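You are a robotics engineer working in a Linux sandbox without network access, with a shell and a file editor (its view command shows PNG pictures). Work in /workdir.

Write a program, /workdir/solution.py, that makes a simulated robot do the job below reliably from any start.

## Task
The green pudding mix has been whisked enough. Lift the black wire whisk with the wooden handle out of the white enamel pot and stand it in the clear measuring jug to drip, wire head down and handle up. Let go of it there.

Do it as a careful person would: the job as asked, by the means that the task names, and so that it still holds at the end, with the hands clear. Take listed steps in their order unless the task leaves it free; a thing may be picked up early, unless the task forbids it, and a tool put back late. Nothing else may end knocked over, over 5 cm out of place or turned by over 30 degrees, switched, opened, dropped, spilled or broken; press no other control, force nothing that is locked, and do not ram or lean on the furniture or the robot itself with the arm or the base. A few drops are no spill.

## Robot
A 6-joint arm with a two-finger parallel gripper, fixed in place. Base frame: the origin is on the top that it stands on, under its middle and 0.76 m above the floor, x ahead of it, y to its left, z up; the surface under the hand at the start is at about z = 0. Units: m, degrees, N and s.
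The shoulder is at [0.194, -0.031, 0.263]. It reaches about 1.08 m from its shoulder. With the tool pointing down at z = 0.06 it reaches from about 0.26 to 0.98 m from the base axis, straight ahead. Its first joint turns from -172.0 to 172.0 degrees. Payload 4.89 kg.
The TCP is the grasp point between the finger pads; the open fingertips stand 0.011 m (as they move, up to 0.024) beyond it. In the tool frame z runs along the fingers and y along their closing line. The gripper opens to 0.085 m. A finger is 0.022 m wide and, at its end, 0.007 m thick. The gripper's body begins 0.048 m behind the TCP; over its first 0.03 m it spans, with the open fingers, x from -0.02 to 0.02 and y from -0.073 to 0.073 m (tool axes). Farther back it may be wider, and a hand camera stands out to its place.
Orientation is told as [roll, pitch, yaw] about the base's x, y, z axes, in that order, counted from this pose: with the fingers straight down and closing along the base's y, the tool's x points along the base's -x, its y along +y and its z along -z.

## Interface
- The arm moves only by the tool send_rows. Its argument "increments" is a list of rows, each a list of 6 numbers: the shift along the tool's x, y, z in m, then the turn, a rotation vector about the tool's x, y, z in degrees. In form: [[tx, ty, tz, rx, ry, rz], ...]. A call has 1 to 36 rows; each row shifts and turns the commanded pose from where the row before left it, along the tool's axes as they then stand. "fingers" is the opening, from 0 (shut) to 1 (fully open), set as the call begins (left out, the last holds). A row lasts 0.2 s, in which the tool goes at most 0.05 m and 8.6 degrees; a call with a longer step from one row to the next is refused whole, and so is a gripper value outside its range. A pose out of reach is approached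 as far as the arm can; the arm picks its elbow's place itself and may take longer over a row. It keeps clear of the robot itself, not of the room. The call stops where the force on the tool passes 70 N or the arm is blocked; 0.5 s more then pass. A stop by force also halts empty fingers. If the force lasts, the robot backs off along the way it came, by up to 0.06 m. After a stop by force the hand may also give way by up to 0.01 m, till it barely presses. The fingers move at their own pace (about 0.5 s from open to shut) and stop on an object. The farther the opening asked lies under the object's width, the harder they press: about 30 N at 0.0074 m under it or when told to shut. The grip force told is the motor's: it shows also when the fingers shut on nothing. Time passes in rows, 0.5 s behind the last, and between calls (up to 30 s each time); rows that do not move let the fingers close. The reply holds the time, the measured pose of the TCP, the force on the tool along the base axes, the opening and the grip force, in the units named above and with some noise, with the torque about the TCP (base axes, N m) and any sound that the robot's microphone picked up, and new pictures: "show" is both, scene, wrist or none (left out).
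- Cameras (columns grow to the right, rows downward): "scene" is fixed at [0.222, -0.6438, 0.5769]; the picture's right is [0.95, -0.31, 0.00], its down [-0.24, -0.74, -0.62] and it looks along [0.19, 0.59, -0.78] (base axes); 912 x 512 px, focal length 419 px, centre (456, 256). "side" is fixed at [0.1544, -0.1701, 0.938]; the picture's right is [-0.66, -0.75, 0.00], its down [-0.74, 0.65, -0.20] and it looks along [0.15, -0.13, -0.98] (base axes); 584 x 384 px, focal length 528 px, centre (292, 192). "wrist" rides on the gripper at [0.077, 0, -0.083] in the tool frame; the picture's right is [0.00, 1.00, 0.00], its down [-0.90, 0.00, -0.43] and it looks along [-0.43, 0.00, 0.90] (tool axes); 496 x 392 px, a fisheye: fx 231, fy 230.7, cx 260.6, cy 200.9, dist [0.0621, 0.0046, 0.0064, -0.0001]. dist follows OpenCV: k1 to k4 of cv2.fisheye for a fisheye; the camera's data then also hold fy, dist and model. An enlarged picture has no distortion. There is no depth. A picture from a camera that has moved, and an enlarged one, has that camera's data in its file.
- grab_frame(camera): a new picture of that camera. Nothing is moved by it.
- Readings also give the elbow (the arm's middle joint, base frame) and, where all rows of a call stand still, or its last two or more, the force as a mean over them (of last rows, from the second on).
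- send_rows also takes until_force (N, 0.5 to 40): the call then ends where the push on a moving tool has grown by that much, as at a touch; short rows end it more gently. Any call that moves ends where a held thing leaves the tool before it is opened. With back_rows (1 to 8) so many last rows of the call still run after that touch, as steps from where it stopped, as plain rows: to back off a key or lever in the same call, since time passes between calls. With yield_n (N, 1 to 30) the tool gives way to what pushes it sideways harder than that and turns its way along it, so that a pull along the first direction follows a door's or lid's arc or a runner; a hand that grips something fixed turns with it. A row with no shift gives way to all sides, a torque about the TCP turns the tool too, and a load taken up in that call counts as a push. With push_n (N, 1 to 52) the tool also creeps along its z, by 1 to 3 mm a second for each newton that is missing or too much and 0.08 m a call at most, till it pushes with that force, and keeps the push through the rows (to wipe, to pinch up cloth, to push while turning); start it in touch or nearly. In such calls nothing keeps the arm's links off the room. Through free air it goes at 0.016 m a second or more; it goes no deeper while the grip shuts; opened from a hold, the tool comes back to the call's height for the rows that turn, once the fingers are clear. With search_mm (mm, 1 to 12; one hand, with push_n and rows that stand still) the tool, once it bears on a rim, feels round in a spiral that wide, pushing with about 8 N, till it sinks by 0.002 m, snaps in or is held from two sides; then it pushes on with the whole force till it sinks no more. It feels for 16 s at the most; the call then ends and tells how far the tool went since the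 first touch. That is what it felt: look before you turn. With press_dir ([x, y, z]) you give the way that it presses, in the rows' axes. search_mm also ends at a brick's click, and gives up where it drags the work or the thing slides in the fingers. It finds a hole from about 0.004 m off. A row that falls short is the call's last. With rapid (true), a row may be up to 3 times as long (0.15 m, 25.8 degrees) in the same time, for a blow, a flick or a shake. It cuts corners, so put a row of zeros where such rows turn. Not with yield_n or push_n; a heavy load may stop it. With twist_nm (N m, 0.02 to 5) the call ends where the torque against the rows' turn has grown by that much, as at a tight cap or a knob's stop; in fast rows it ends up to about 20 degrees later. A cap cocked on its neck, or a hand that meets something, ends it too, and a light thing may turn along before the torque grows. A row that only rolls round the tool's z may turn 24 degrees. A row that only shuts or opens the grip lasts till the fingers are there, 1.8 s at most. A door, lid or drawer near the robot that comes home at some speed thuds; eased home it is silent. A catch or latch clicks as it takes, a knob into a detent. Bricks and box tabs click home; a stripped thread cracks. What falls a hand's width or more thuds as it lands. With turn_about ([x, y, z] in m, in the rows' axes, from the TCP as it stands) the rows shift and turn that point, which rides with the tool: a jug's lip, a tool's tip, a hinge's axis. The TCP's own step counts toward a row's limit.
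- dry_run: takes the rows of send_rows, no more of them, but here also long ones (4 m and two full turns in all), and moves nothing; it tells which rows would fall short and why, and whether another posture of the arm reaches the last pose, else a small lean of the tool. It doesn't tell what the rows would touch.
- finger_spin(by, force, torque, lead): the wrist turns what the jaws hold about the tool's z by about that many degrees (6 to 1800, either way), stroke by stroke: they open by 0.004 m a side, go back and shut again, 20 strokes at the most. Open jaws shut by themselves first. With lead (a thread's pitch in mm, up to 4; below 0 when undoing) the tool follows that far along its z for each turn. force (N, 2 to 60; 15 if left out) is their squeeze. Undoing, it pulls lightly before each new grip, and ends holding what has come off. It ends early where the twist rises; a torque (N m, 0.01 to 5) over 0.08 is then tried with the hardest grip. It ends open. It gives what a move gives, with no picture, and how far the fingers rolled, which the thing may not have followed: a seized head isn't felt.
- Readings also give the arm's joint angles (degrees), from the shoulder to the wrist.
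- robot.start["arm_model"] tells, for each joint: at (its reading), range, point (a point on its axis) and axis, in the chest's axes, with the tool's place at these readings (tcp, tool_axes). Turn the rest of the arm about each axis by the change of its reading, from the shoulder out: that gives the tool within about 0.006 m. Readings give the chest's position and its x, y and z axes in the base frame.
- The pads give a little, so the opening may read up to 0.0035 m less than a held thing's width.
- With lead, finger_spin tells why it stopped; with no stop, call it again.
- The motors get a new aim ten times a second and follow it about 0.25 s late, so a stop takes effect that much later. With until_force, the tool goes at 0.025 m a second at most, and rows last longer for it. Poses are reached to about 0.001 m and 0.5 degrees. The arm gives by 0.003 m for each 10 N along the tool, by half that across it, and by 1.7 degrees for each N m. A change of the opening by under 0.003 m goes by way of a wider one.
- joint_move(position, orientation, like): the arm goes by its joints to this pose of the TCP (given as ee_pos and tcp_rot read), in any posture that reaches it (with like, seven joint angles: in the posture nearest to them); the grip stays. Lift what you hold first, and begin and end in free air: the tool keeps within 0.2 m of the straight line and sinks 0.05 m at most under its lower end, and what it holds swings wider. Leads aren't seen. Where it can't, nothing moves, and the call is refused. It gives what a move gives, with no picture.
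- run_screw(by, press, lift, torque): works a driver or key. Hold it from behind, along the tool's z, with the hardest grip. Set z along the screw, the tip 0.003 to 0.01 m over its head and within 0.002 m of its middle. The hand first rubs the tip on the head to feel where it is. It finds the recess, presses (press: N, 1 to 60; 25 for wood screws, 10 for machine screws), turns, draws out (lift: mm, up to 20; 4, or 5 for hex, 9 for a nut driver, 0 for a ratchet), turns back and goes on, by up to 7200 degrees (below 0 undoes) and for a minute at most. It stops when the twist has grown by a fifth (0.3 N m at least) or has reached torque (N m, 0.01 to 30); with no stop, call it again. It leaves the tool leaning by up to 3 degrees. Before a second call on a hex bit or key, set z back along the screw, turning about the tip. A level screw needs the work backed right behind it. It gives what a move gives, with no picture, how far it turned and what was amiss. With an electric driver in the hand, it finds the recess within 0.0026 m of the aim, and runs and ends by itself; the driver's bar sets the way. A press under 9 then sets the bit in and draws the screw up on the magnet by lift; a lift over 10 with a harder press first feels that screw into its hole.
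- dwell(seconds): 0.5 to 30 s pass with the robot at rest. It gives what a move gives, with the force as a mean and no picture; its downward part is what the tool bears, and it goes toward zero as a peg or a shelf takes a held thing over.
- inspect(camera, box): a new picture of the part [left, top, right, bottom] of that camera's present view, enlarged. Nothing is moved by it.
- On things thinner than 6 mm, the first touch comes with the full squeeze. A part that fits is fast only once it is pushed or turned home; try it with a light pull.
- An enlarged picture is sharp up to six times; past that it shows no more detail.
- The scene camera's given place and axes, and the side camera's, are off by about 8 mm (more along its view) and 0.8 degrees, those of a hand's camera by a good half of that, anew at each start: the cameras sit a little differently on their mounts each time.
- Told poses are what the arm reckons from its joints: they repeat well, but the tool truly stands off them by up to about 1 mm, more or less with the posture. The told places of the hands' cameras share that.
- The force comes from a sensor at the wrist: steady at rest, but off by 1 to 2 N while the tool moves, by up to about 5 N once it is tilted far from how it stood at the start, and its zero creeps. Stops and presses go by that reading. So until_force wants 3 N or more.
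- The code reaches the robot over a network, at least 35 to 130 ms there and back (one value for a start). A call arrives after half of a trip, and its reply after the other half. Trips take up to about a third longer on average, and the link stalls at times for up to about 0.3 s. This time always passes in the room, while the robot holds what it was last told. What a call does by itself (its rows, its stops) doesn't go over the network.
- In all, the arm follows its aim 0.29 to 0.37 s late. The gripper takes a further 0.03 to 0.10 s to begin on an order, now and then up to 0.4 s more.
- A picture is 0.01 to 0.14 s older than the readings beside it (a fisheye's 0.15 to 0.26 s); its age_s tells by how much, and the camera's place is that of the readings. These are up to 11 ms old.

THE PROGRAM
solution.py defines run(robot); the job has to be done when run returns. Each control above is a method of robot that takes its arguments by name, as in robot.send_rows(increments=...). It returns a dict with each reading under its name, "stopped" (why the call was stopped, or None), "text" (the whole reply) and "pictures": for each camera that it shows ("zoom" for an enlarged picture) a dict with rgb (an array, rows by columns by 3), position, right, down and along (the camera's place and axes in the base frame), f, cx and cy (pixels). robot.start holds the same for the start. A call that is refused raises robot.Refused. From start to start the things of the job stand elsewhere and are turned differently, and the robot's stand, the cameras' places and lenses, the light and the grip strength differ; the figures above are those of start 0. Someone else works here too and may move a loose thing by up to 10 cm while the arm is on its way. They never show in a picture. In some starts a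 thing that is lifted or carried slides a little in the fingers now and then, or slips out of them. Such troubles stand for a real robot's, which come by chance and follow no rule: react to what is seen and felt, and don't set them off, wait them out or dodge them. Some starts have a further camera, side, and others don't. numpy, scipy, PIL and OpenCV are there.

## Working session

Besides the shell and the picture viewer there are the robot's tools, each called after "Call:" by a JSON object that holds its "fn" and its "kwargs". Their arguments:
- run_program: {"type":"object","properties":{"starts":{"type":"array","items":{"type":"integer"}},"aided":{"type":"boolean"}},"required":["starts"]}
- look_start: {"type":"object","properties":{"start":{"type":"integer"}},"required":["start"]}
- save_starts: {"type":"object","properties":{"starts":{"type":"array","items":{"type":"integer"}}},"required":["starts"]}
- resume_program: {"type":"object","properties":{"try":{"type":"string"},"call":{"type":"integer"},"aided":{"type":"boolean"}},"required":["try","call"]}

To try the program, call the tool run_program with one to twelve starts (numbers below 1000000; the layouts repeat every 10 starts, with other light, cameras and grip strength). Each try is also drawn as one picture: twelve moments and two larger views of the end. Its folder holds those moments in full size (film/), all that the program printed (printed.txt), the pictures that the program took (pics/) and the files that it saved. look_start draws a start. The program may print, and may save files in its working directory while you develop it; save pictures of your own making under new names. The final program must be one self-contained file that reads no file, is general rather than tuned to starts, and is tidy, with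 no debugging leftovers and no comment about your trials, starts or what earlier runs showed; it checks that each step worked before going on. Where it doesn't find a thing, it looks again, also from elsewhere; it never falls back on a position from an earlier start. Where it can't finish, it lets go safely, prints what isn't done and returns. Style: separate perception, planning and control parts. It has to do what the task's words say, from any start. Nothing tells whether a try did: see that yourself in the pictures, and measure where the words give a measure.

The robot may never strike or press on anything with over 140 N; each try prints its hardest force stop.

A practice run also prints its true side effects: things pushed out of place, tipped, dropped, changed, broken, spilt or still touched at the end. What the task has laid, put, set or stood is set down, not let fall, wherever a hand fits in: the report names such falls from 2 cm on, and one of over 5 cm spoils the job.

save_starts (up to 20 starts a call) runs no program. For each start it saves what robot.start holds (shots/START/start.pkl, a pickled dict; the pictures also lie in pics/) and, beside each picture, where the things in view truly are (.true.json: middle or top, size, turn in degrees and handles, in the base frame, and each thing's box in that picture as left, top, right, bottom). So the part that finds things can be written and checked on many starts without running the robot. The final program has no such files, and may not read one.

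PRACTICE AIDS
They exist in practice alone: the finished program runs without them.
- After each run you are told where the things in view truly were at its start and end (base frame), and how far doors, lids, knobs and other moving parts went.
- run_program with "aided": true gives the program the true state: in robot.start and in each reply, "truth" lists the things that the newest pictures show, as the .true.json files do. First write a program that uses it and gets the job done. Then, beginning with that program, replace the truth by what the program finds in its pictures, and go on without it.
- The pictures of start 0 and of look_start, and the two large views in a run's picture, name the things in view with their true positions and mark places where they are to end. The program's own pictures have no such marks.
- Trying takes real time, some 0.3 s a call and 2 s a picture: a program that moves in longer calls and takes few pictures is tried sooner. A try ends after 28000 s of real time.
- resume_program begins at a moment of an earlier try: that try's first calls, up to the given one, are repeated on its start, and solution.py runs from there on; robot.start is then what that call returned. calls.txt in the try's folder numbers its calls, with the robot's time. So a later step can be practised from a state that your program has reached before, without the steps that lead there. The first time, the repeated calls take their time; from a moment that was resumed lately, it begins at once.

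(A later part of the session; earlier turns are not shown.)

```bash
cd /workdir; cat > summ.py <<'E'
import pickle,json,sys,numpy as np,cv2,glob
ids=[int(a) for a in sys.argv[1:]]
for s in ids:
    d=pickle.load(open(f'shots/{s}/start.pkl','rb'))
    th={}
    for f in glob.glob(f'shots/{s}/pics/*.true.json'):
        for t in json.load(open(f))['things']: th[t['name']]=t
    print(s,'ee',d['ee_pos'],d['tcp_rot'],d['joint angles'],list(d['pictures']),'scene',d['pictures']['scene']['position'],d['pictures']['scene']['f'],d['pictures']['scene']['rgb'].shape, 'chest',d['chest position'])
    for n,t in th.items():
        if 'button' in n: continue
        print('    ',n,{k:v for k,v in t.items() if k not in('name','box')})
E
python3 summ.py $(seq 0 19)
python3 - <<'E'
import cv2,numpy as np
for k in range(3):
    ims=[cv2.imread(f'/workdir/shots/{s}/pics/000_scene.png') for s in range(k*4,k*4+4)]
    ims=[cv2.resize(i,(912,512)) for i in ims]
    cv2.imwrite(f'/workdir/m_scene{k}.png',np.vstack([np.hstack(ims[:2]),np.hstack(ims[2:])]))
E
```

```text
0 ee [0.0922, -0.4527, 0.2586] [0.0, 0.0, 0.0] [-103.1, -1.4, 0.0, 120.0, 118.5, 90.0, -103.1] ['scene', 'wrist', 'side'] scene [ 0.222  -0.6438  0.5769] 418.8 (512, 912, 3) chest [0.0001, -0.0001, 0.2628]
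     whisk {'centre': [0.326, -0.075, 0.083], 'size': [0.306, 0.063, 0.061], 'yaw': -112.0, 'tilt': 25, 'foot_top_z': [-0.01, 0.175]}
     jug {'top': [0.242, -0.437, 0.004], 'size': [0.072, 0.072], 'yaw': -94.0}
     measuring jug {'centre': [0.241, -0.452, 0.073], 'size': [0.173, 0.12, 0.145], 'yaw': -94.0, 'tilt': 0, 'foot_top_z': [0.0, 0.145], 'handles': [[0.235, -0.532, 0.08]]}
     kitchen scale {'centre': [0.24, -0.735, 0.009], 'size': [0.17, 0.22, 0.018], 'yaw': -90.0, 'tilt': 0, 'foot_top_z': [0.0, 0.018]}
1 ee [0.3828, 0.3675, 0.2284] [0.0, 0.0, 0.1] [32.8, 5.8, 0.0, 117.5, 123.3, 90.0, 32.7] ['scene', 'wrist', 'side'] scene [ 0.2173 -0.492   0.5789] 379.7 (512, 912, 3) chest [0.0001, -0.0001, 0.2629]
     whisk {'centre': [0.532, 0.246, 0.083], 'size': [0.306, 0.063, 0.061], 'yaw': -157.0, 'tilt': 25, 'foot_top_z': [-0.01, 0.175]}
     jug {'top': [0.281, 0.285, 0.004], 'size': [0.072, 0.072], 'yaw': -135.0}
     measuring jug {'centre': [0.27, 0.275, 0.073], 'size': [0.173, 0.12, 0.145], 'yaw': -135.0, 'tilt': 0, 'foot_top_z': [0.0, 0.145], 'handles': [[0.214, 0.218, 0.08]]}
     spoon {'centre': [0.475, 0.444, 0.009], 'size': [0.189, 0.039, 0.018], 'yaw': -132.0, 'tilt': 0, 'foot_top_z': [0.0, 0.018], 'handles': [[0.493, 0.464, 0.008]]}
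     enamel pot {'centre': [0.588, 0.295, 0.046], 'size': [0.258, 0.21, 0.092], 'yaw': -135.0, 'tilt': 0, 'foot_top_z': [0.0, 0.092]}
2 ee [0.5692, 0.073, 0.2964] [0.0, 0.0, 0.0] [-6.9, 4.6, 0.0, 107.6, 112.1, 90.0, -6.9] ['scene', 'wrist', 'side'] scene [0.401  0.4967 0.7352] 331.3 (512, 912, 3) chest [-0.0001, -0.0002, 0.263]
     whisk {'centre': [0.517, 0.261, 0.083], 'size': [0.306, 0.063, 0.061], 'yaw': -157.0, 'tilt': 25, 'foot_top_z': [-0.01, 0.175]}
     jug {'top': [0.265, 0.301, 0.004], 'size': [0.072, 0.072], 'yaw': -135.0}
     enamel pot {'centre': [0.572, 0.311, 0.046], 'size': [0.258, 0.21, 0.092], 'yaw': -135.0, 'tilt': 0, 'foot_top_z': [0.0, 0.092]}
     yellow pudding cup {'centre': [0.758, -0.051, 0.023], 'size': [0.078, 0.078, 0.047], 'yaw': -135.0, 'tilt': 0, 'foot_top_z': [0.0, 0.047]}
     orange pudding cup {'centre': [0.694, -0.12, 0.023], 'size': [0.078, 0.078, 0.047], 'yaw': -118.0, 'tilt': 0, 'foot_top_z': [0.0, 0.047]}
     lid {'centre': [0.583, -0.364, 0.201], 'size': [0.027, 0.027, 0.011], 'yaw': -135.0, 'tilt': 0, 'foot_top_z': [0.196, 0.207]}
     red pudding cup {'centre': [0.625, -0.184, 0.023], 'size': [0.078, 0.078, 0.047], 'yaw': -101.0, 'tilt': 0, 'foot_top_z': [0.0, 0.047]}
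     pandan essence bottle {'centre': [0.859, 0.011, 0.045], 'size': [0.035, 0.035, 0.09], 'yaw': -123.0, 'tilt': 0, 'foot_top_z': [0.0, 0.09]}
     blue pudding cup {'centre': [0.817, -0.138, 0.023], 'size': [0.078, 0.078, 0.047], 'yaw': -84.0, 'tilt': 0, 'foot_top_z': [0.0, 0.047]}
     white pudding cup {'centre': [0.748, -0.202, 0.023], 'size': [0.078, 0.078, 0.047], 'yaw': -67.0, 'tilt': 0, 'foot_top_z': [0.0, 0.047]}
     agar box flap {'centre': [0.931, -0.068, 0.092], 'handles': [[0.935, -0.072, 0.107]], 'moves': 'turns', 'axis': [0.71, 0.71, 0.0], 'pivot': [0.926, -0.063, 0.075], 'now': 110.0, 'shut_open': [0.0, 150.0]}
     measuring jug {'centre': [0.255, 0.29, 0.073], 'size': [0.173, 0.12, 0.145], 'yaw': -135.0, 'tilt': 0, 'foot_top_z': [0.0, 0.145], 'handles': [[0.198, 0.233, 0.08]]}
3 ee [0.3854, 0.2269, 0.2849] [0.0, 0.0, 0.0] [15.2, -12.0, 0.0, 124.8, 112.8, 90.0, 15.1] ['scene', 'wrist', 'side'] scene [ 0.3976 -0.4941  0.7367] 329.0 (512, 912, 3) chest [0.0001, 0.0, 0.2631]
     whisk {'centre': [0.448, 0.013, 0.083], 'size': [0.306, 0.063, 0.061], 'yaw': -67.0, 'tilt': 25, 'foot_top_z': [-0.01, 0.175]}
     jug {'top': [0.577, -0.215, 0.004], 'size': [0.072, 0.072], 'yaw': -131.0}
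     lid {'centre': [0.392, 0.548, 0.119], 'size': [0.072, 0.071, 0.015], 'yaw': -45.0, 'tilt': 0, 'foot_top_z': [0.112, 0.127]}
     enamel pot {'centre': [0.399, 0.068, 0.046], 'size': [0.258, 0.21, 0.092], 'yaw': -45.0, 'tilt': 0, 'foot_top_z': [0.0, 0.092]}
     pandan essence bottle {'centre': [0.484, 0.364, 0.045], 'size': [0.035, 0.035, 0.09], 'yaw': -33.0, 'tilt': 0, 'foot_top_z': [0.0, 0.09]}
     agar box flap {'centre': [0.563, 0.436, 0.092], 'handles': [[0.567, 0.44, 0.107]], 'moves': 'turns', 'axis': [-0.71, 0.71, 0.0], 'pivot': [0.559, 0.431, 0.075], 'now': 110.0, 'shut_open': [0.0, 150.0]}
     yellow pudding cup {'centre': [0.546, 0.263, 0.023], 'size': [0.078, 0.078, 0.047], 'yaw': -45.0, 'tilt': 0, 'foot_top_z': [0.0, 0.047]}
     box of agar powder {'centre': [0.359, 0.444, 0.038], 'size': [0.056, 0.03, 0.075], 'yaw': -45.0, 'tilt': 0, 'foot_top_z': [0.0, 0.075]}
     orange pudding cup {'centre': [0.615, 0.199, 0.023], 'size': [0.078, 0.078, 0.047], 'yaw': -28.0, 'tilt': 0, 'foot_top_z': [0.0, 0.047]}
     empty agar box {'centre': [0.548, 0.421, 0.038], 'size': [0.056, 0.03, 0.075], 'yaw': -45.0, 'tilt': 0, 'foot_top_z': [0.0, 0.075]}
     blue pudding cup {'centre': [0.634, 0.322, 0.023], 'size': [0.078, 0.078, 0.047], 'yaw': 6.0, 'tilt': 0, 'foot_top_z': [0.0, 0.047]}
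     salt jar {'centre': [0.484, 0.484, 0.034], 'size': [0.056, 0.056, 0.068], 'yaw': -45.0, 'tilt': 0, 'foot_top_z': [0.0, 0.068]}
     sugar jar {'centre': [0.392, 0.548, 0.062], 'size': [0.084, 0.084, 0.123], 'yaw': -45.0, 'tilt': 0, 'foot_top_z': [0.0, 0.123]}
4 ee [0.4339, -0.318, 0.3089] [0.0, 0.0, 0.1] [-56.2, 0.7, 0.0, 109.8, 110.5, 90.0, -56.3] ['scene', 'wrist', 'side'] scene [ 0.2199 -0.6464  0.7352] 305.8 (512, 912, 3) chest [-0.0002, 0.0001, 0.263]
     whisk {'centre': [0.199, -0.579, 0.083], 'size': [0.306, 0.063, 0.061], 'yaw': 113.0, 'tilt': 25, 'foot_top_z': [-0.01, 0.175]}
     jug {'top': [0.079, -0.286, 0.004], 'size': [0.072, 0.072], 'yaw': -8.0}
     spoon {'centre': [0.397, -0.522, 0.009], 'size': [0.189, 0.039, 0.018], 'yaw': 138.0, 'tilt': 0, 'foot_top_z': [0.0, 0.018], 'handles': [[0.417, -0.539, 0.008]]}
     measuring jug {'centre': [0.094, -0.288, 0.073], 'size': [0.173, 0.12, 0.145], 'yaw': -8.0, 'tilt': 0, 'foot_top_z': [0.0, 0.145], 'handles': [[0.173, -0.299, 0.08]]}
5 ee [0.18, -0.4076, 0.3163] [-0.1, 0.0, 0.0] [-92.0, -9.3, 0.0, 117.8, 108.5, 90.0, -92.0] ['scene', 'wrist', 'side'] scene [ 0.3961 -0.5043  0.7364] 357.9 (512, 912, 3) chest [0.0, -0.0, 0.2628]
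     whisk {'centre': [0.234, -0.695, 0.083], 'size': [0.306, 0.063, 0.061], 'yaw': 113.0, 'tilt': 25, 'foot_top_z': [-0.01, 0.175]}
     jug {'top': [0.129, -0.337, 0.004], 'size': [0.072, 0.072], 'yaw': -130.0}
     measuring jug {'centre': [0.12, -0.348, 0.073], 'size': [0.173, 0.12, 0.145], 'yaw': -130.0, 'tilt': 0, 'foot_top_z': [0.0, 0.145], 'handles': [[0.068, -0.41, 0.08]]}
     spoon {'centre': [0.433, -0.638, 0.009], 'size': [0.189, 0.039, 0.018], 'yaw': 138.0, 'tilt': 0, 'foot_top_z': [0.0, 0.018], 'handles': [[0.452, -0.655, 0.008]]}
     enamel pot {'centre': [0.284, -0.75, 0.046], 'size': [0.258, 0.21, 0.092], 'yaw': 135.0, 'tilt': 0, 'foot_top_z': [0.0, 0.092]}
6 ee [0.4368, 0.0172, 0.2827] [0.0, 0.0, -0.1] [-18.2, -15.0, 0.0, 127.3, 112.3, 90.0, -18.1] ['scene', 'wrist', 'side'] scene [0.3965 0.4954 0.7362] 274.5 (512, 912, 3) chest [0.0001, 0.0001, 0.2632]
     whisk {'centre': [0.672, 0.211, 0.083], 'size': [0.306, 0.063, 0.061], 'yaw': -157.0, 'tilt': 25, 'foot_top_z': [-0.01, 0.175]}
     jug {'top': [0.43, 0.007, 0.004], 'size': [0.072, 0.072], 'yaw': 145.0}
     measuring jug {'centre': [0.418, 0.015, 0.073], 'size': [0.173, 0.12, 0.145], 'yaw': 145.0, 'tilt': 0, 'foot_top_z': [0.0, 0.145], 'handles': [[0.352, 0.061, 0.08]]}
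     red pudding cup {'centre': [0.625, -0.184, 0.023], 'size': [0.078, 0.078, 0.047], 'yaw': -101.0, 'tilt': 0, 'foot_top_z': [0.0, 0.047]}
     orange pudding cup {'centre': [0.694, -0.12, 0.023], 'size': [0.078, 0.078, 0.047], 'yaw': -118.0, 'tilt': 0, 'foot_top_z': [0.0, 0.047]}
     lid {'centre': [0.583, -0.364, 0.201], 'size': [0.027, 0.027, 0.011], 'yaw': -135.0, 'tilt': 0, 'foot_top_z': [0.196, 0.207]}
     dial {'centre': [0.435, -0.322, 0.048], 'moves': 'turns', 'axis': [0.0, 0.0, -1.0], 'pivot': [0.435, -0.322, 0.039], 'now': 0.0, 'shut_open': [0.0, 355.0]}
     yellow pudding cup {'centre': [0.758, -0.051, 0.023], 'size': [0.078, 0.078, 0.047], 'yaw': -135.0, 'tilt': 0, 'foot_top_z': [0.0, 0.047]}
     kitchen timer {'centre': [0.435, -0.322, 0.017], 'size': [0.062, 0.062, 0.034], 'yaw': -135.0, 'tilt': 0, 'foot_top_z': [0.0, 0.035]}
     enamel pot {'centre': [0.727, 0.26, 0.046], 'size': [0.258, 0.21, 0.092], 'yaw': -135.0, 'tilt': 0, 'foot_top_z': [0.0, 0.092]}
     coconut milk bottle {'centre': [0.29, -0.353, 0.099], 'size': [0.068, 0.068, 0.198], 'yaw': -160.0, 'tilt': 0, 'foot_top_z': [0.0, 0.198]}
     long life milk carton {'centre': [0.583, -0.364, 0.102], 'size': [0.09, 0.061, 0.203], 'yaw': -135.0, 'tilt': 0, 'foot_top_z': [0.0, 0.203]}
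7 ee [-0.0784, -0.7719, 0.2585] [0.0, 0.0, 0.0] [-110.0, 42.6, 0.0, 58.4, 101.0, 90.0, -110.0] ['scene', 'wrist', 'side'] scene [ 0.3964 -0.5053  0.7324] 370.5 (512, 912, 3) chest [0.0001, 0.0, 0.2629]
     whisk {'centre': [0.219, -0.559, 0.083], 'size': [0.306, 0.063, 0.061], 'yaw': 113.0, 'tilt': 25, 'foot_top_z': [-0.01, 0.175]}
     jug {'top': [0.141, -0.285, 0.004], 'size': [0.072, 0.072], 'yaw': -131.0}
     lid {'centre': [-0.364, -0.583, 0.201], 'size': [0.027, 0.027, 0.011], 'yaw': 135.0, 'tilt': 0, 'foot_top_z': [0.196, 0.207]}
     agar box flap {'centre': [0.138, -0.937, 0.075], 'handles': [[0.149, -0.926, 0.075]], 'moves': 'turns', 'axis': [0.71, -0.71, 0.0], 'pivot': [0.125, -0.95, 0.075], 'now': -0.0, 'shut_open': [0.0, 150.0]}
     yellow pudding cup {'centre': [-0.051, -0.758, 0.023], 'size': [0.078, 0.078, 0.047], 'yaw': 135.0, 'tilt': 0, 'foot_top_z': [0.0, 0.047]}
     blue pudding cup {'centre': [-0.139, -0.817, 0.023], 'size': [0.078, 0.078, 0.047], 'yaw': -174.0, 'tilt': 0, 'foot_top_z': [0.0, 0.047]}
     pandan essence bottle {'centre': [0.011, -0.859, 0.045], 'size': [0.035, 0.035, 0.09], 'yaw': 147.0, 'tilt': 0, 'foot_top_z': [0.0, 0.09]}
     orange pudding cup {'centre': [-0.12, -0.694, 0.023], 'size': [0.078, 0.078, 0.047], 'yaw': 152.0, 'tilt': 0, 'foot_top_z': [0.0, 0.047]}
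     empty agar box {'centre': [-0.053, -0.916, 0.038], 'size': [0.056, 0.03, 0.075], 'yaw': 135.0, 'tilt': 0, 'foot_top_z': [0.0, 0.075]}
     white pudding cup {'centre': [-0.202, -0.748, 0.023], 'size': [0.078, 0.078, 0.047], 'yaw': -157.0, 'tilt': 0, 'foot_top_z': [0.0, 0.047]}
     red pudding cup {'centre': [-0.184, -0.625, 0.023], 'size': [0.078, 0.078, 0.047], 'yaw': 169.0, 'tilt': 0, 'foot_top_z': [0.0, 0.047]}
     purple pudding cup {'centre': [-0.272, -0.684, 0.023], 'size': [0.078, 0.078, 0.047], 'yaw': -140.0, 'tilt': 0, 'foot_top_z': [0.0, 0.047]}
     salt jar {'centre': [0.011, -0.979, 0.034], 'size': [0.056, 0.056, 0.068], 'yaw': 135.0, 'tilt': 0, 'foot_top_z': [0.0, 0.068]}
8 ee [0.4483, 0.1537, 0.281] [0.0, 0.0, 0.1] [2.9, -8.4, 0.0, 122.5, 114.2, 90.0, 2.8] ['scene', 'wrist', 'side'] scene [0.2182 0.4926 0.5778] 274.5 (512, 912, 3) chest [-0.0, 0.0002, 0.2629]
     whisk {'centre': [0.499, 0.279, 0.083], 'size': [0.306, 0.063, 0.061], 'yaw': -157.0, 'tilt': 25, 'foot_top_z': [-0.01, 0.175]}
     jug {'top': [0.296, 0.133, 0.004], 'size': [0.072, 0.072], 'yaw': -126.0}
     measuring jug {'centre': [0.287, 0.121, 0.073], 'size': [0.173, 0.12, 0.145], 'yaw': -126.0, 'tilt': 0, 'foot_top_z': [0.0, 0.145], 'handles': [[0.24, 0.056, 0.08]]}
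     enamel pot {'centre': [0.554, 0.328, 0.046], 'size': [0.258, 0.21, 0.092], 'yaw': -135.0, 'tilt': 0, 'foot_top_z': [0.0, 0.092]}
     spoon {'centre': [0.442, 0.477, 0.009], 'size': [0.189, 0.039, 0.018], 'yaw': -132.0, 'tilt': 0, 'foot_top_z': [0.0, 0.018], 'handles': [[0.459, 0.497, 0.008]]}
9 ee [-0.0182, 0.5645, 0.3278] [0.1, 0.0, 0.0] [84.3, 10.5, 0.0, 95.9, 106.5, 90.0, 84.3] ['scene', 'wrist', 'side'] scene [0.3956 0.4968 0.736 ] 315.5 (512, 912, 3) chest [-0.0, 0.0001, 0.2629]
     whisk {'centre': [0.15, 0.383, 0.083], 'size': [0.306, 0.063, 0.061], 'yaw': -22.0, 'tilt': 25, 'foot_top_z': [-0.01, 0.175]}
     jug {'top': [0.52, 0.192, 0.004], 'size': [0.072, 0.072], 'yaw': -119.0}
     lid {'centre': [0.0, 0.685, 0.064], 'size': [0.047, 0.047, 0.015], 'yaw': 0.0, 'tilt': 0, 'foot_top_z': [0.057, 0.072]}
     agar box flap {'centre': [0.09, 0.706, 0.092], 'handles': [[0.09, 0.712, 0.107]], 'moves': 'turns', 'axis': [-1.0, 0.0, 0.0], 'pivot': [0.09, 0.7, 0.075], 'now': 110.0, 'shut_open': [0.0, 150.0]}
     box of agar powder {'centre': [-0.06, 0.568, 0.038], 'size': [0.056, 0.03, 0.075], 'yaw': 0.0, 'tilt': 0, 'foot_top_z': [0.0, 0.075]}
     sugar jar {'centre': [-0.11, 0.665, 0.062], 'size': [0.084, 0.084, 0.123], 'yaw': 0.0, 'tilt': 0, 'foot_top_z': [0.0, 0.123]}
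     pandan essence bottle {'centre': [0.085, 0.6, 0.045], 'size': [0.035, 0.035, 0.09], 'yaw': 12.0, 'tilt': 0, 'foot_top_z': [0.0, 0.09]}
     salt jar {'centre': [0.0, 0.685, 0.034], 'size': [0.056, 0.056, 0.068], 'yaw': 0.0, 'tilt': 0, 'foot_top_z': [0.0, 0.068]}
     empty agar box {'centre': [0.09, 0.685, 0.038], 'size': [0.056, 0.03, 0.075], 'yaw': 0.0, 'tilt': 0, 'foot_top_z': [0.0, 0.075]}
     enamel pot {'centre': [0.076, 0.387, 0.046], 'size': [0.258, 0.21, 0.092], 'yaw': 0.0, 'tilt': 0, 'foot_top_z': [0.0, 0.092]}
     yellow pudding cup {'centre': [0.2, 0.572, 0.023], 'size': [0.078, 0.078, 0.047], 'yaw': 0.0, 'tilt': 0, 'foot_top_z': [0.0, 0.047]}
     banana slice {'centre': [-0.224, 0.468, 0.008], 'size': [0.026, 0.026, 0.008], 'yaw': -174.0, 'tilt': 0, 'foot_top_z': [0.004, 0.012]}
10 ee [0.2652, -0.5581, 0.2901] [0.0, 0.0, 0.0] [-82.8, 15.4, 0.0, 95.5, 111.0, 90.0, -82.8] ['scene', 'wrist', 'side'] scene [ 0.3972 -0.4957  0.7359] 363.9 (512, 912, 3) chest [0.0001, 0.0, 0.2631]
     whisk {'centre': [0.326, -0.075, 0.083], 'size': [0.306, 0.063, 0.061], 'yaw': -112.0, 'tilt': 25, 'foot_top_z': [-0.01, 0.175]}
     jug {'top': [0.242, -0.437, 0.004], 'size': [0.072, 0.072], 'yaw': -94.0}
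     measuring jug {'centre': [0.241, -0.452, 0.073], 'size': [0.173, 0.12, 0.145], 'yaw': -94.0, 'tilt': 0, 'foot_top_z': [0.0, 0.145], 'handles': [[0.235, -0.532, 0.08]]}
     lid {'centre': [0.67, -0.545, 0.201], 'size': [0.027, 0.027, 0.011], 'yaw': -90.0, 'tilt': 0, 'foot_top_z': [0.196, 0.207]}
     kitchen scale {'centre': [0.24, -0.735, 0.009], 'size': [0.17, 0.22, 0.018], 'yaw': -90.0, 'tilt': 0, 'foot_top_z': [0.0, 0.018]}
     coconut milk bottle {'centre': [0.455, -0.745, 0.099], 'size': [0.068, 0.068, 0.198], 'yaw': -115.0, 'tilt': 0, 'foot_top_z': [0.0, 0.198]}
     dial {'centre': [0.535, -0.62, 0.048], 'moves': 'turns', 'axis': [0.0, 0.0, -1.0], 'pivot': [0.535, -0.62, 0.039], 'now': 0.0, 'shut_open': [0.0, 355.0]}
     kitchen timer {'centre': [0.535, -0.62, 0.017], 'size': [0.062, 0.062, 0.034], 'yaw': -90.0, 'tilt': 0, 'foot_top_z': [0.0, 0.035]}
     red pudding cup {'centre': [0.572, -0.388, 0.023], 'size': [0.078, 0.078, 0.047], 'yaw': -56.0, 'tilt': 0, 'foot_top_z': [0.0, 0.047]}
     long life milk carton {'centre': [0.67, -0.545, 0.102], 'size': [0.09, 0.061, 0.203], 'yaw': -90.0, 'tilt': 0, 'foot_top_z': [0.0, 0.203]}
11 ee [0.4125, 0.2878, 0.2927] [0.0, 0.1, 0.0] [22.1, -3.5, 0.0, 116.4, 112.8, 89.9, 22.1] ['scene', 'wrist', 'side'] scene [0.0557 0.5001 0.7363] 319.1 (512, 912, 3) chest [-0.0001, -0.0001, 0.2633]
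     whisk {'centre': [0.532, 0.246, 0.083], 'size': [0.306, 0.063, 0.061], 'yaw': -157.0, 'tilt': 25, 'foot_top_z': [-0.01, 0.175]}
     jug {'top': [0.281, 0.285, 0.004], 'size': [0.072, 0.072], 'yaw': -135.0}
     measuring jug {'centre': [0.27, 0.275, 0.073], 'size': [0.173, 0.12, 0.145], 'yaw': -135.0, 'tilt': 0, 'foot_top_z': [0.0, 0.145], 'handles': [[0.214, 0.218, 0.08]]}
     enamel pot {'centre': [0.588, 0.295, 0.046], 'size': [0.258, 0.21, 0.092], 'yaw': -135.0, 'tilt': 0, 'foot_top_z': [0.0, 0.092]}
     spoon {'centre': [0.475, 0.444, 0.009], 'size': [0.189, 0.039, 0.018], 'yaw': -132.0, 'tilt': 0, 'foot_top_z': [0.0, 0.018], 'handles': [[0.493, 0.464, 0.008]]}
12 ee [0.5228, -0.0958, 0.2664] [0.0, -0.1, 0.0] [-28.2, 0.6, 0.0, 116.7, 117.4, 90.0, -28.2] ['scene', 'wrist', 'side'] scene [0.0584 0.4997 0.5788] 323.1 (512, 912, 3) chest [-0.0, -0.0001, 0.2631]
     whisk {'centre': [0.517, 0.261, 0.083], 'size': [0.306, 0.063, 0.061], 'yaw': -157.0, 'tilt': 25, 'foot_top_z': [-0.01, 0.175]}
     jug {'top': [0.265, 0.301, 0.004], 'size': [0.072, 0.072], 'yaw': -135.0}
     red pudding cup {'centre': [0.625, -0.184, 0.023], 'size': [0.078, 0.078, 0.047], 'yaw': -101.0, 'tilt': 0, 'foot_top_z': [0.0, 0.047]}
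     lid {'centre': [0.859, 0.011, 0.087], 'size': [0.024, 0.024, 0.014], 'yaw': -123.0, 'tilt': 0, 'foot_top_z': [0.08, 0.094]}
     orange pudding cup {'centre': [0.694, -0.12, 0.023], 'size': [0.078, 0.078, 0.047], 'yaw': -118.0, 'tilt': 0, 'foot_top_z': [0.0, 0.047]}
     long life milk carton {'centre': [0.583, -0.364, 0.102], 'size': [0.09, 0.061, 0.203], 'yaw': -135.0, 'tilt': 0, 'foot_top_z': [0.0, 0.203]}
     dial {'centre': [0.435, -0.322, 0.048], 'moves': 'turns', 'axis': [0.0, 0.0, -1.0], 'pivot': [0.435, -0.322, 0.039], 'now': 0.0, 'shut_open': [0.0, 355.0]}
     purple pudding cup {'centre': [0.685, -0.271, 0.023], 'size': [0.078, 0.078, 0.047], 'yaw': -50.0, 'tilt': 0, 'foot_top_z': [0.0, 0.047]}
     yellow pudding cup {'centre': [0.758, -0.051, 0.023], 'size': [0.078, 0.078, 0.047], 'yaw': -135.0, 'tilt': 0, 'foot_top_z': [0.0, 0.047]}
     kitchen timer {'centre': [0.435, -0.322, 0.017], 'size': [0.062, 0.062, 0.034], 'yaw': -135.0, 'tilt': 0, 'foot_top_z': [0.0, 0.035]}
     white pudding cup {'centre': [0.748, -0.202, 0.023], 'size': [0.078, 0.078, 0.047], 'yaw': -67.0, 'tilt': 0, 'foot_top_z': [0.0, 0.047]}
     blue pudding cup {'centre': [0.817, -0.138, 0.023], 'size': [0.078, 0.078, 0.047], 'yaw': -84.0, 'tilt': 0, 'foot_top_z': [0.0, 0.047]}
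     coconut milk bottle {'centre': [0.29, -0.353, 0.099], 'size': [0.068, 0.068, 0.198], 'yaw': -160.0, 'tilt': 0, 'foot_top_z': [0.0, 0.198]}
     pandan essence bottle {'centre': [0.859, 0.011, 0.045], 'size': [0.035, 0.035, 0.09], 'yaw': -123.0, 'tilt': 0, 'foot_top_z': [0.0, 0.09]}
13 ee [0.5684, -0.3056, 0.3242] [0.0, 0.0, 0.0] [-44.1, 13.8, 0.0, 92.4, 106.2, 90.0, -44.1] ['scene', 'wrist', 'side'] scene [ 0.2259 -0.6437  0.739 ] 409.5 (512, 912, 3) chest [0.0, 0.0001, 0.263]
     whisk {'centre': [0.448, 0.013, 0.083], 'size': [0.306, 0.063, 0.061], 'yaw': -67.0, 'tilt': 25, 'foot_top_z': [-0.01, 0.175]}
     jug {'top': [0.577, -0.215, 0.004], 'size': [0.072, 0.072], 'yaw': -131.0}
     measuring jug {'centre': [0.567, -0.226, 0.073], 'size': [0.173, 0.12, 0.145], 'yaw': -131.0, 'tilt': 0, 'foot_top_z': [0.0, 0.145], 'handles': [[0.515, -0.287, 0.08]]}
     lid {'centre': [0.849, -0.205, 0.194], 'size': [0.04, 0.04, 0.016], 'yaw': -70.0, 'tilt': 0, 'foot_top_z': [0.186, 0.202]}
     kitchen scale {'centre': [0.689, -0.35, 0.009], 'size': [0.17, 0.22, 0.018], 'yaw': -45.0, 'tilt': 0, 'foot_top_z': [0.0, 0.018]}
     coconut milk bottle {'centre': [0.849, -0.205, 0.099], 'size': [0.068, 0.068, 0.198], 'yaw': -70.0, 'tilt': 0, 'foot_top_z': [0.0, 0.198]}
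     dial {'centre': [0.817, -0.06, 0.048], 'moves': 'turns', 'axis': [0.0, 0.0, -1.0], 'pivot': [0.817, -0.06, 0.039], 'now': 0.0, 'shut_open': [0.0, 355.0]}
14 ee [0.4743, -0.4301, 0.3161] [0.0, 0.0, 0.1] [-59.0, 14.7, 0.0, 92.5, 107.2, 90.0, -59.1] ['scene', 'wrist', 'side'] scene [ 0.053  -0.6523  0.7353] 288.5 (512, 912, 3) chest [-0.0003, -0.0, 0.263]
     whisk {'centre': [0.199, -0.579, 0.083], 'size': [0.306, 0.063, 0.061], 'yaw': 113.0, 'tilt': 25, 'foot_top_z': [-0.01, 0.175]}
     jug {'top': [0.079, -0.286, 0.004], 'size': [0.072, 0.072], 'yaw': -8.0}
     spoon {'centre': [0.397, -0.522, 0.009], 'size': [0.189, 0.039, 0.018], 'yaw': 138.0, 'tilt': 0, 'foot_top_z': [0.0, 0.018], 'handles': [[0.417, -0.539, 0.008]]}
     enamel pot {'centre': [0.248, -0.634, 0.046], 'size': [0.258, 0.21, 0.092], 'yaw': 135.0, 'tilt': 0, 'foot_top_z': [0.0, 0.092]}
15 ee [0.1375, -0.4278, 0.3201] [0.0, 0.0, 0.1] [-97.7, -8.0, 0.0, 116.1, 108.2, 90.0, -97.7] ['scene', 'wrist', 'side'] scene [ 0.3961 -0.5046  0.7365] 349.3 (512, 912, 3) chest [0.0001, -0.0, 0.263]
     whisk {'centre': [0.234, -0.695, 0.083], 'size': [0.306, 0.063, 0.061], 'yaw': 113.0, 'tilt': 25, 'foot_top_z': [-0.01, 0.175]}
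     jug {'top': [0.129, -0.337, 0.004], 'size': [0.072, 0.072], 'yaw': -130.0}
     measuring jug {'centre': [0.12, -0.348, 0.073], 'size': [0.173, 0.12, 0.145], 'yaw': -130.0, 'tilt': 0, 'foot_top_z': [0.0, 0.145], 'handles': [[0.068, -0.41, 0.08]]}
     enamel pot {'centre': [0.284, -0.75, 0.046], 'size': [0.258, 0.21, 0.092], 'yaw': 135.0, 'tilt': 0, 'foot_top_z': [0.0, 0.092]}
16 ee [0.3427, 0.3616, 0.2325] [-0.1, 0.0, 0.0] [35.0, 1.4, 0.0, 121.5, 122.9, 90.1, 35.0] ['scene', 'wrist', 'side'] scene [0.4026 0.5017 0.7351] 299.8 (512, 912, 3) chest [0.0002, -0.0001, 0.263]
     whisk {'centre': [0.672, 0.211, 0.083], 'size': [0.306, 0.063, 0.061], 'yaw': -157.0, 'tilt': 25, 'foot_top_z': [-0.01, 0.175]}
     jug {'top': [0.43, 0.007, 0.004], 'size': [0.072, 0.072], 'yaw': 145.0}
     spoon {'centre': [0.614, 0.41, 0.009], 'size': [0.189, 0.039, 0.018], 'yaw': -132.0, 'tilt': 0, 'foot_top_z': [0.0, 0.018], 'handles': [[0.632, 0.429, 0.008]]}
     measuring jug {'centre': [0.418, 0.015, 0.073], 'size': [0.173, 0.12, 0.145], 'yaw': 145.0, 'tilt': 0, 'foot_top_z': [0.0, 0.145], 'handles': [[0.352, 0.061, 0.08]]}
     enamel pot {'centre': [0.727, 0.26, 0.046], 'size': [0.258, 0.21, 0.092], 'yaw': -135.0, 'tilt': 0, 'foot_top_z': [0.0, 0.092]}
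17 ee [-0.2001, -0.7495, 0.2344] [0.0, 0.0, 0.0] [-118.9, 44.9, 0.0, 58.0, 102.9, 90.0, -118.9] ['scene', 'wrist', 'side'] scene [ 0.3954 -0.4994  0.7357] 407.4 (512, 912, 3) chest [0.0001, -0.0, 0.263]
     whisk {'centre': [0.219, -0.559, 0.083], 'size': [0.306, 0.063, 0.061], 'yaw': 113.0, 'tilt': 25, 'foot_top_z': [-0.01, 0.175]}
     jug {'top': [0.141, -0.285, 0.004], 'size': [0.072, 0.072], 'yaw': -131.0}
     white pudding cup {'centre': [-0.202, -0.748, 0.023], 'size': [0.078, 0.078, 0.047], 'yaw': -157.0, 'tilt': 0, 'foot_top_z': [0.0, 0.047]}
     blue pudding cup {'centre': [-0.139, -0.817, 0.023], 'size': [0.078, 0.078, 0.047], 'yaw': -174.0, 'tilt': 0, 'foot_top_z': [0.0, 0.047]}
     purple pudding cup {'centre': [-0.272, -0.684, 0.023], 'size': [0.078, 0.078, 0.047], 'yaw': -140.0, 'tilt': 0, 'foot_top_z': [0.0, 0.047]}
     orange pudding cup {'centre': [-0.12, -0.694, 0.023], 'size': [0.078, 0.078, 0.047], 'yaw': 152.0, 'tilt': 0, 'foot_top_z': [0.0, 0.047]}
     lid {'centre': [0.011, -0.979, 0.064], 'size': [0.047, 0.047, 0.015], 'yaw': 135.0, 'tilt': 0, 'foot_top_z': [0.057, 0.072]}
     red pudding cup {'centre': [-0.184, -0.625, 0.023], 'size': [0.078, 0.078, 0.047], 'yaw': 169.0, 'tilt': 0, 'foot_top_z': [0.0, 0.047]}
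     yellow pudding cup {'centre': [-0.051, -0.758, 0.023], 'size': [0.078, 0.078, 0.047], 'yaw': 135.0, 'tilt': 0, 'foot_top_z': [0.0, 0.047]}
     agar box flap {'centre': [-0.068, -0.931, 0.092], 'handles': [[-0.072, -0.935, 0.107]], 'moves': 'turns', 'axis': [0.71, -0.71, 0.0], 'pivot': [-0.064, -0.926, 0.075], 'now': 110.0, 'shut_open': [0.0, 150.0]}
     long life milk carton {'centre': [-0.364, -0.583, 0.102], 'size': [0.09, 0.061, 0.203], 'yaw': 135.0, 'tilt': 0, 'foot_top_z': [0.0, 0.203]}
     empty agar box {'centre': [-0.053, -0.916, 0.038], 'size': [0.056, 0.03, 0.075], 'yaw': 135.0, 'tilt': 0, 'foot_top_z': [0.0, 0.075]}
     pandan essence bottle {'centre': [0.011, -0.859, 0.045], 'size': [0.035, 0.035, 0.09], 'yaw': 147.0, 'tilt': 0, 'foot_top_z': [0.0, 0.09]}
     salt jar {'centre': [0.011, -0.979, 0.034], 'size': [0.056, 0.056, 0.068], 'yaw': 135.0, 'tilt': 0, 'foot_top_z': [0.0, 0.068]}
18 ee [0.4686, 0.187, 0.2723] [0.0, -0.1, 0.0] [7.3, -3.1, 0.0, 119.3, 116.3, 90.0, 7.3] ['scene', 'wrist', 'side'] scene [0.2173 0.6456 0.736 ] 305.3 (512, 912, 3) chest [-0.0, -0.0001, 0.2631]
     whisk {'centre': [0.499, 0.279, 0.083], 'size': [0.306, 0.063, 0.061], 'yaw': -157.0, 'tilt': 25, 'foot_top_z': [-0.01, 0.175]}
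     jug {'top': [0.296, 0.133, 0.004], 'size': [0.072, 0.072], 'yaw': -126.0}
     measuring jug {'centre': [0.287, 0.121, 0.073], 'size': [0.173, 0.12, 0.145], 'yaw': -126.0, 'tilt': 0, 'foot_top_z': [0.0, 0.145], 'handles': [[0.24, 0.056, 0.08]]}
     enamel pot {'centre': [0.554, 0.328, 0.046], 'size': [0.258, 0.21, 0.092], 'yaw': -135.0, 'tilt': 0, 'foot_top_z': [0.0, 0.092]}
     spoon {'centre': [0.442, 0.477, 0.009], 'size': [0.189, 0.039, 0.018], 'yaw': -132.0, 'tilt': 0, 'foot_top_z': [0.0, 0.018], 'handles': [[0.459, 0.497, 0.008]]}
19 ee [0.3981, 0.3841, 0.2691] [0.0, 0.0, 0.0] [33.5, 5.8, 0.0, 110.7, 116.4, 90.0, 33.4] ['scene', 'wrist', 'side'] scene [0.051  0.4974 0.735 ] 341.7 (512, 912, 3) chest [-0.0001, 0.0001, 0.2632]
     whisk {'centre': [0.15, 0.383, 0.083], 'size': [0.306, 0.063, 0.061], 'yaw': -22.0, 'tilt': 25, 'foot_top_z': [-0.01, 0.175]}
     measuring jug {'centre': [0.513, 0.179, 0.073], 'size': [0.173, 0.12, 0.145], 'yaw': -119.0, 'tilt': 0, 'foot_top_z': [0.0, 0.145], 'handles': [[0.474, 0.109, 0.08]]}
     red pudding cup {'centre': [0.388, 0.572, 0.023], 'size': [0.078, 0.078, 0.047], 'yaw': 34.0, 'tilt': 0, 'foot_top_z': [0.0, 0.047]}
     lid {'centre': [0.085, 0.6, 0.087], 'size': [0.024, 0.024, 0.014], 'yaw': 12.0, 'tilt': 0, 'foot_top_z': [0.08, 0.094]}
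     orange pudding cup {'centre': [0.294, 0.576, 0.023], 'size': [0.078, 0.078, 0.047], 'yaw': 17.0, 'tilt': 0, 'foot_top_z': [0.0, 0.047]}
     dial {'centre': [0.62, 0.535, 0.048], 'moves': 'turns', 'axis': [0.0, 0.0, -1.0], 'pivot': [0.62, 0.535, 0.039], 'now': 0.0, 'shut_open': [0.0, 355.0]}
     long life milk carton {'centre': [0.545, 0.67, 0.102], 'size': [0.09, 0.061, 0.203], 'yaw': 0.0, 'tilt': 0, 'foot_top_z': [0.0, 0.203]}
     kitchen timer {'centre': [0.62, 0.535, 0.017], 'size': [0.062, 0.062, 0.034], 'yaw': 0.0, 'tilt': 0, 'foot_top_z': [0.0, 0.035]}
     yellow pudding cup {'centre': [0.2, 0.572, 0.023], 'size': [0.078, 0.078, 0.047], 'yaw': 0.0, 'tilt': 0, 'foot_top_z': [0.0, 0.047]}
     purple pudding cup {'centre': [0.408, 0.676, 0.023], 'size': [0.078, 0.078, 0.047], 'yaw': 85.0, 'tilt': 0, 'foot_top_z': [0.0, 0.047]}
     white pudding cup {'centre': [0.314, 0.672, 0.023], 'size': [0.078, 0.078, 0.047], 'yaw': 68.0, 'tilt': 0, 'foot_top_z': [0.0, 0.047]}
     enamel pot {'centre': [0.076, 0.387, 0.046], 'size': [0.258, 0.21, 0.092], 'yaw': 0.0, 'tilt': 0, 'foot_top_z': [0.0, 0.092]}
     coconut milk bottle {'centre': [0.745, 0.455, 0.099], 'size': [0.068, 0.068, 0.198], 'yaw': -25.0, 'tilt': 0, 'foot_top_z': [0.0, 0.198]}
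     blue pudding cup {'centre': [0.22, 0.676, 0.023], 'size': [0.078, 0.078, 0.047], 'yaw': 51.0, 'tilt': 0, 'foot_top_z': [0.0, 0.047]}
```

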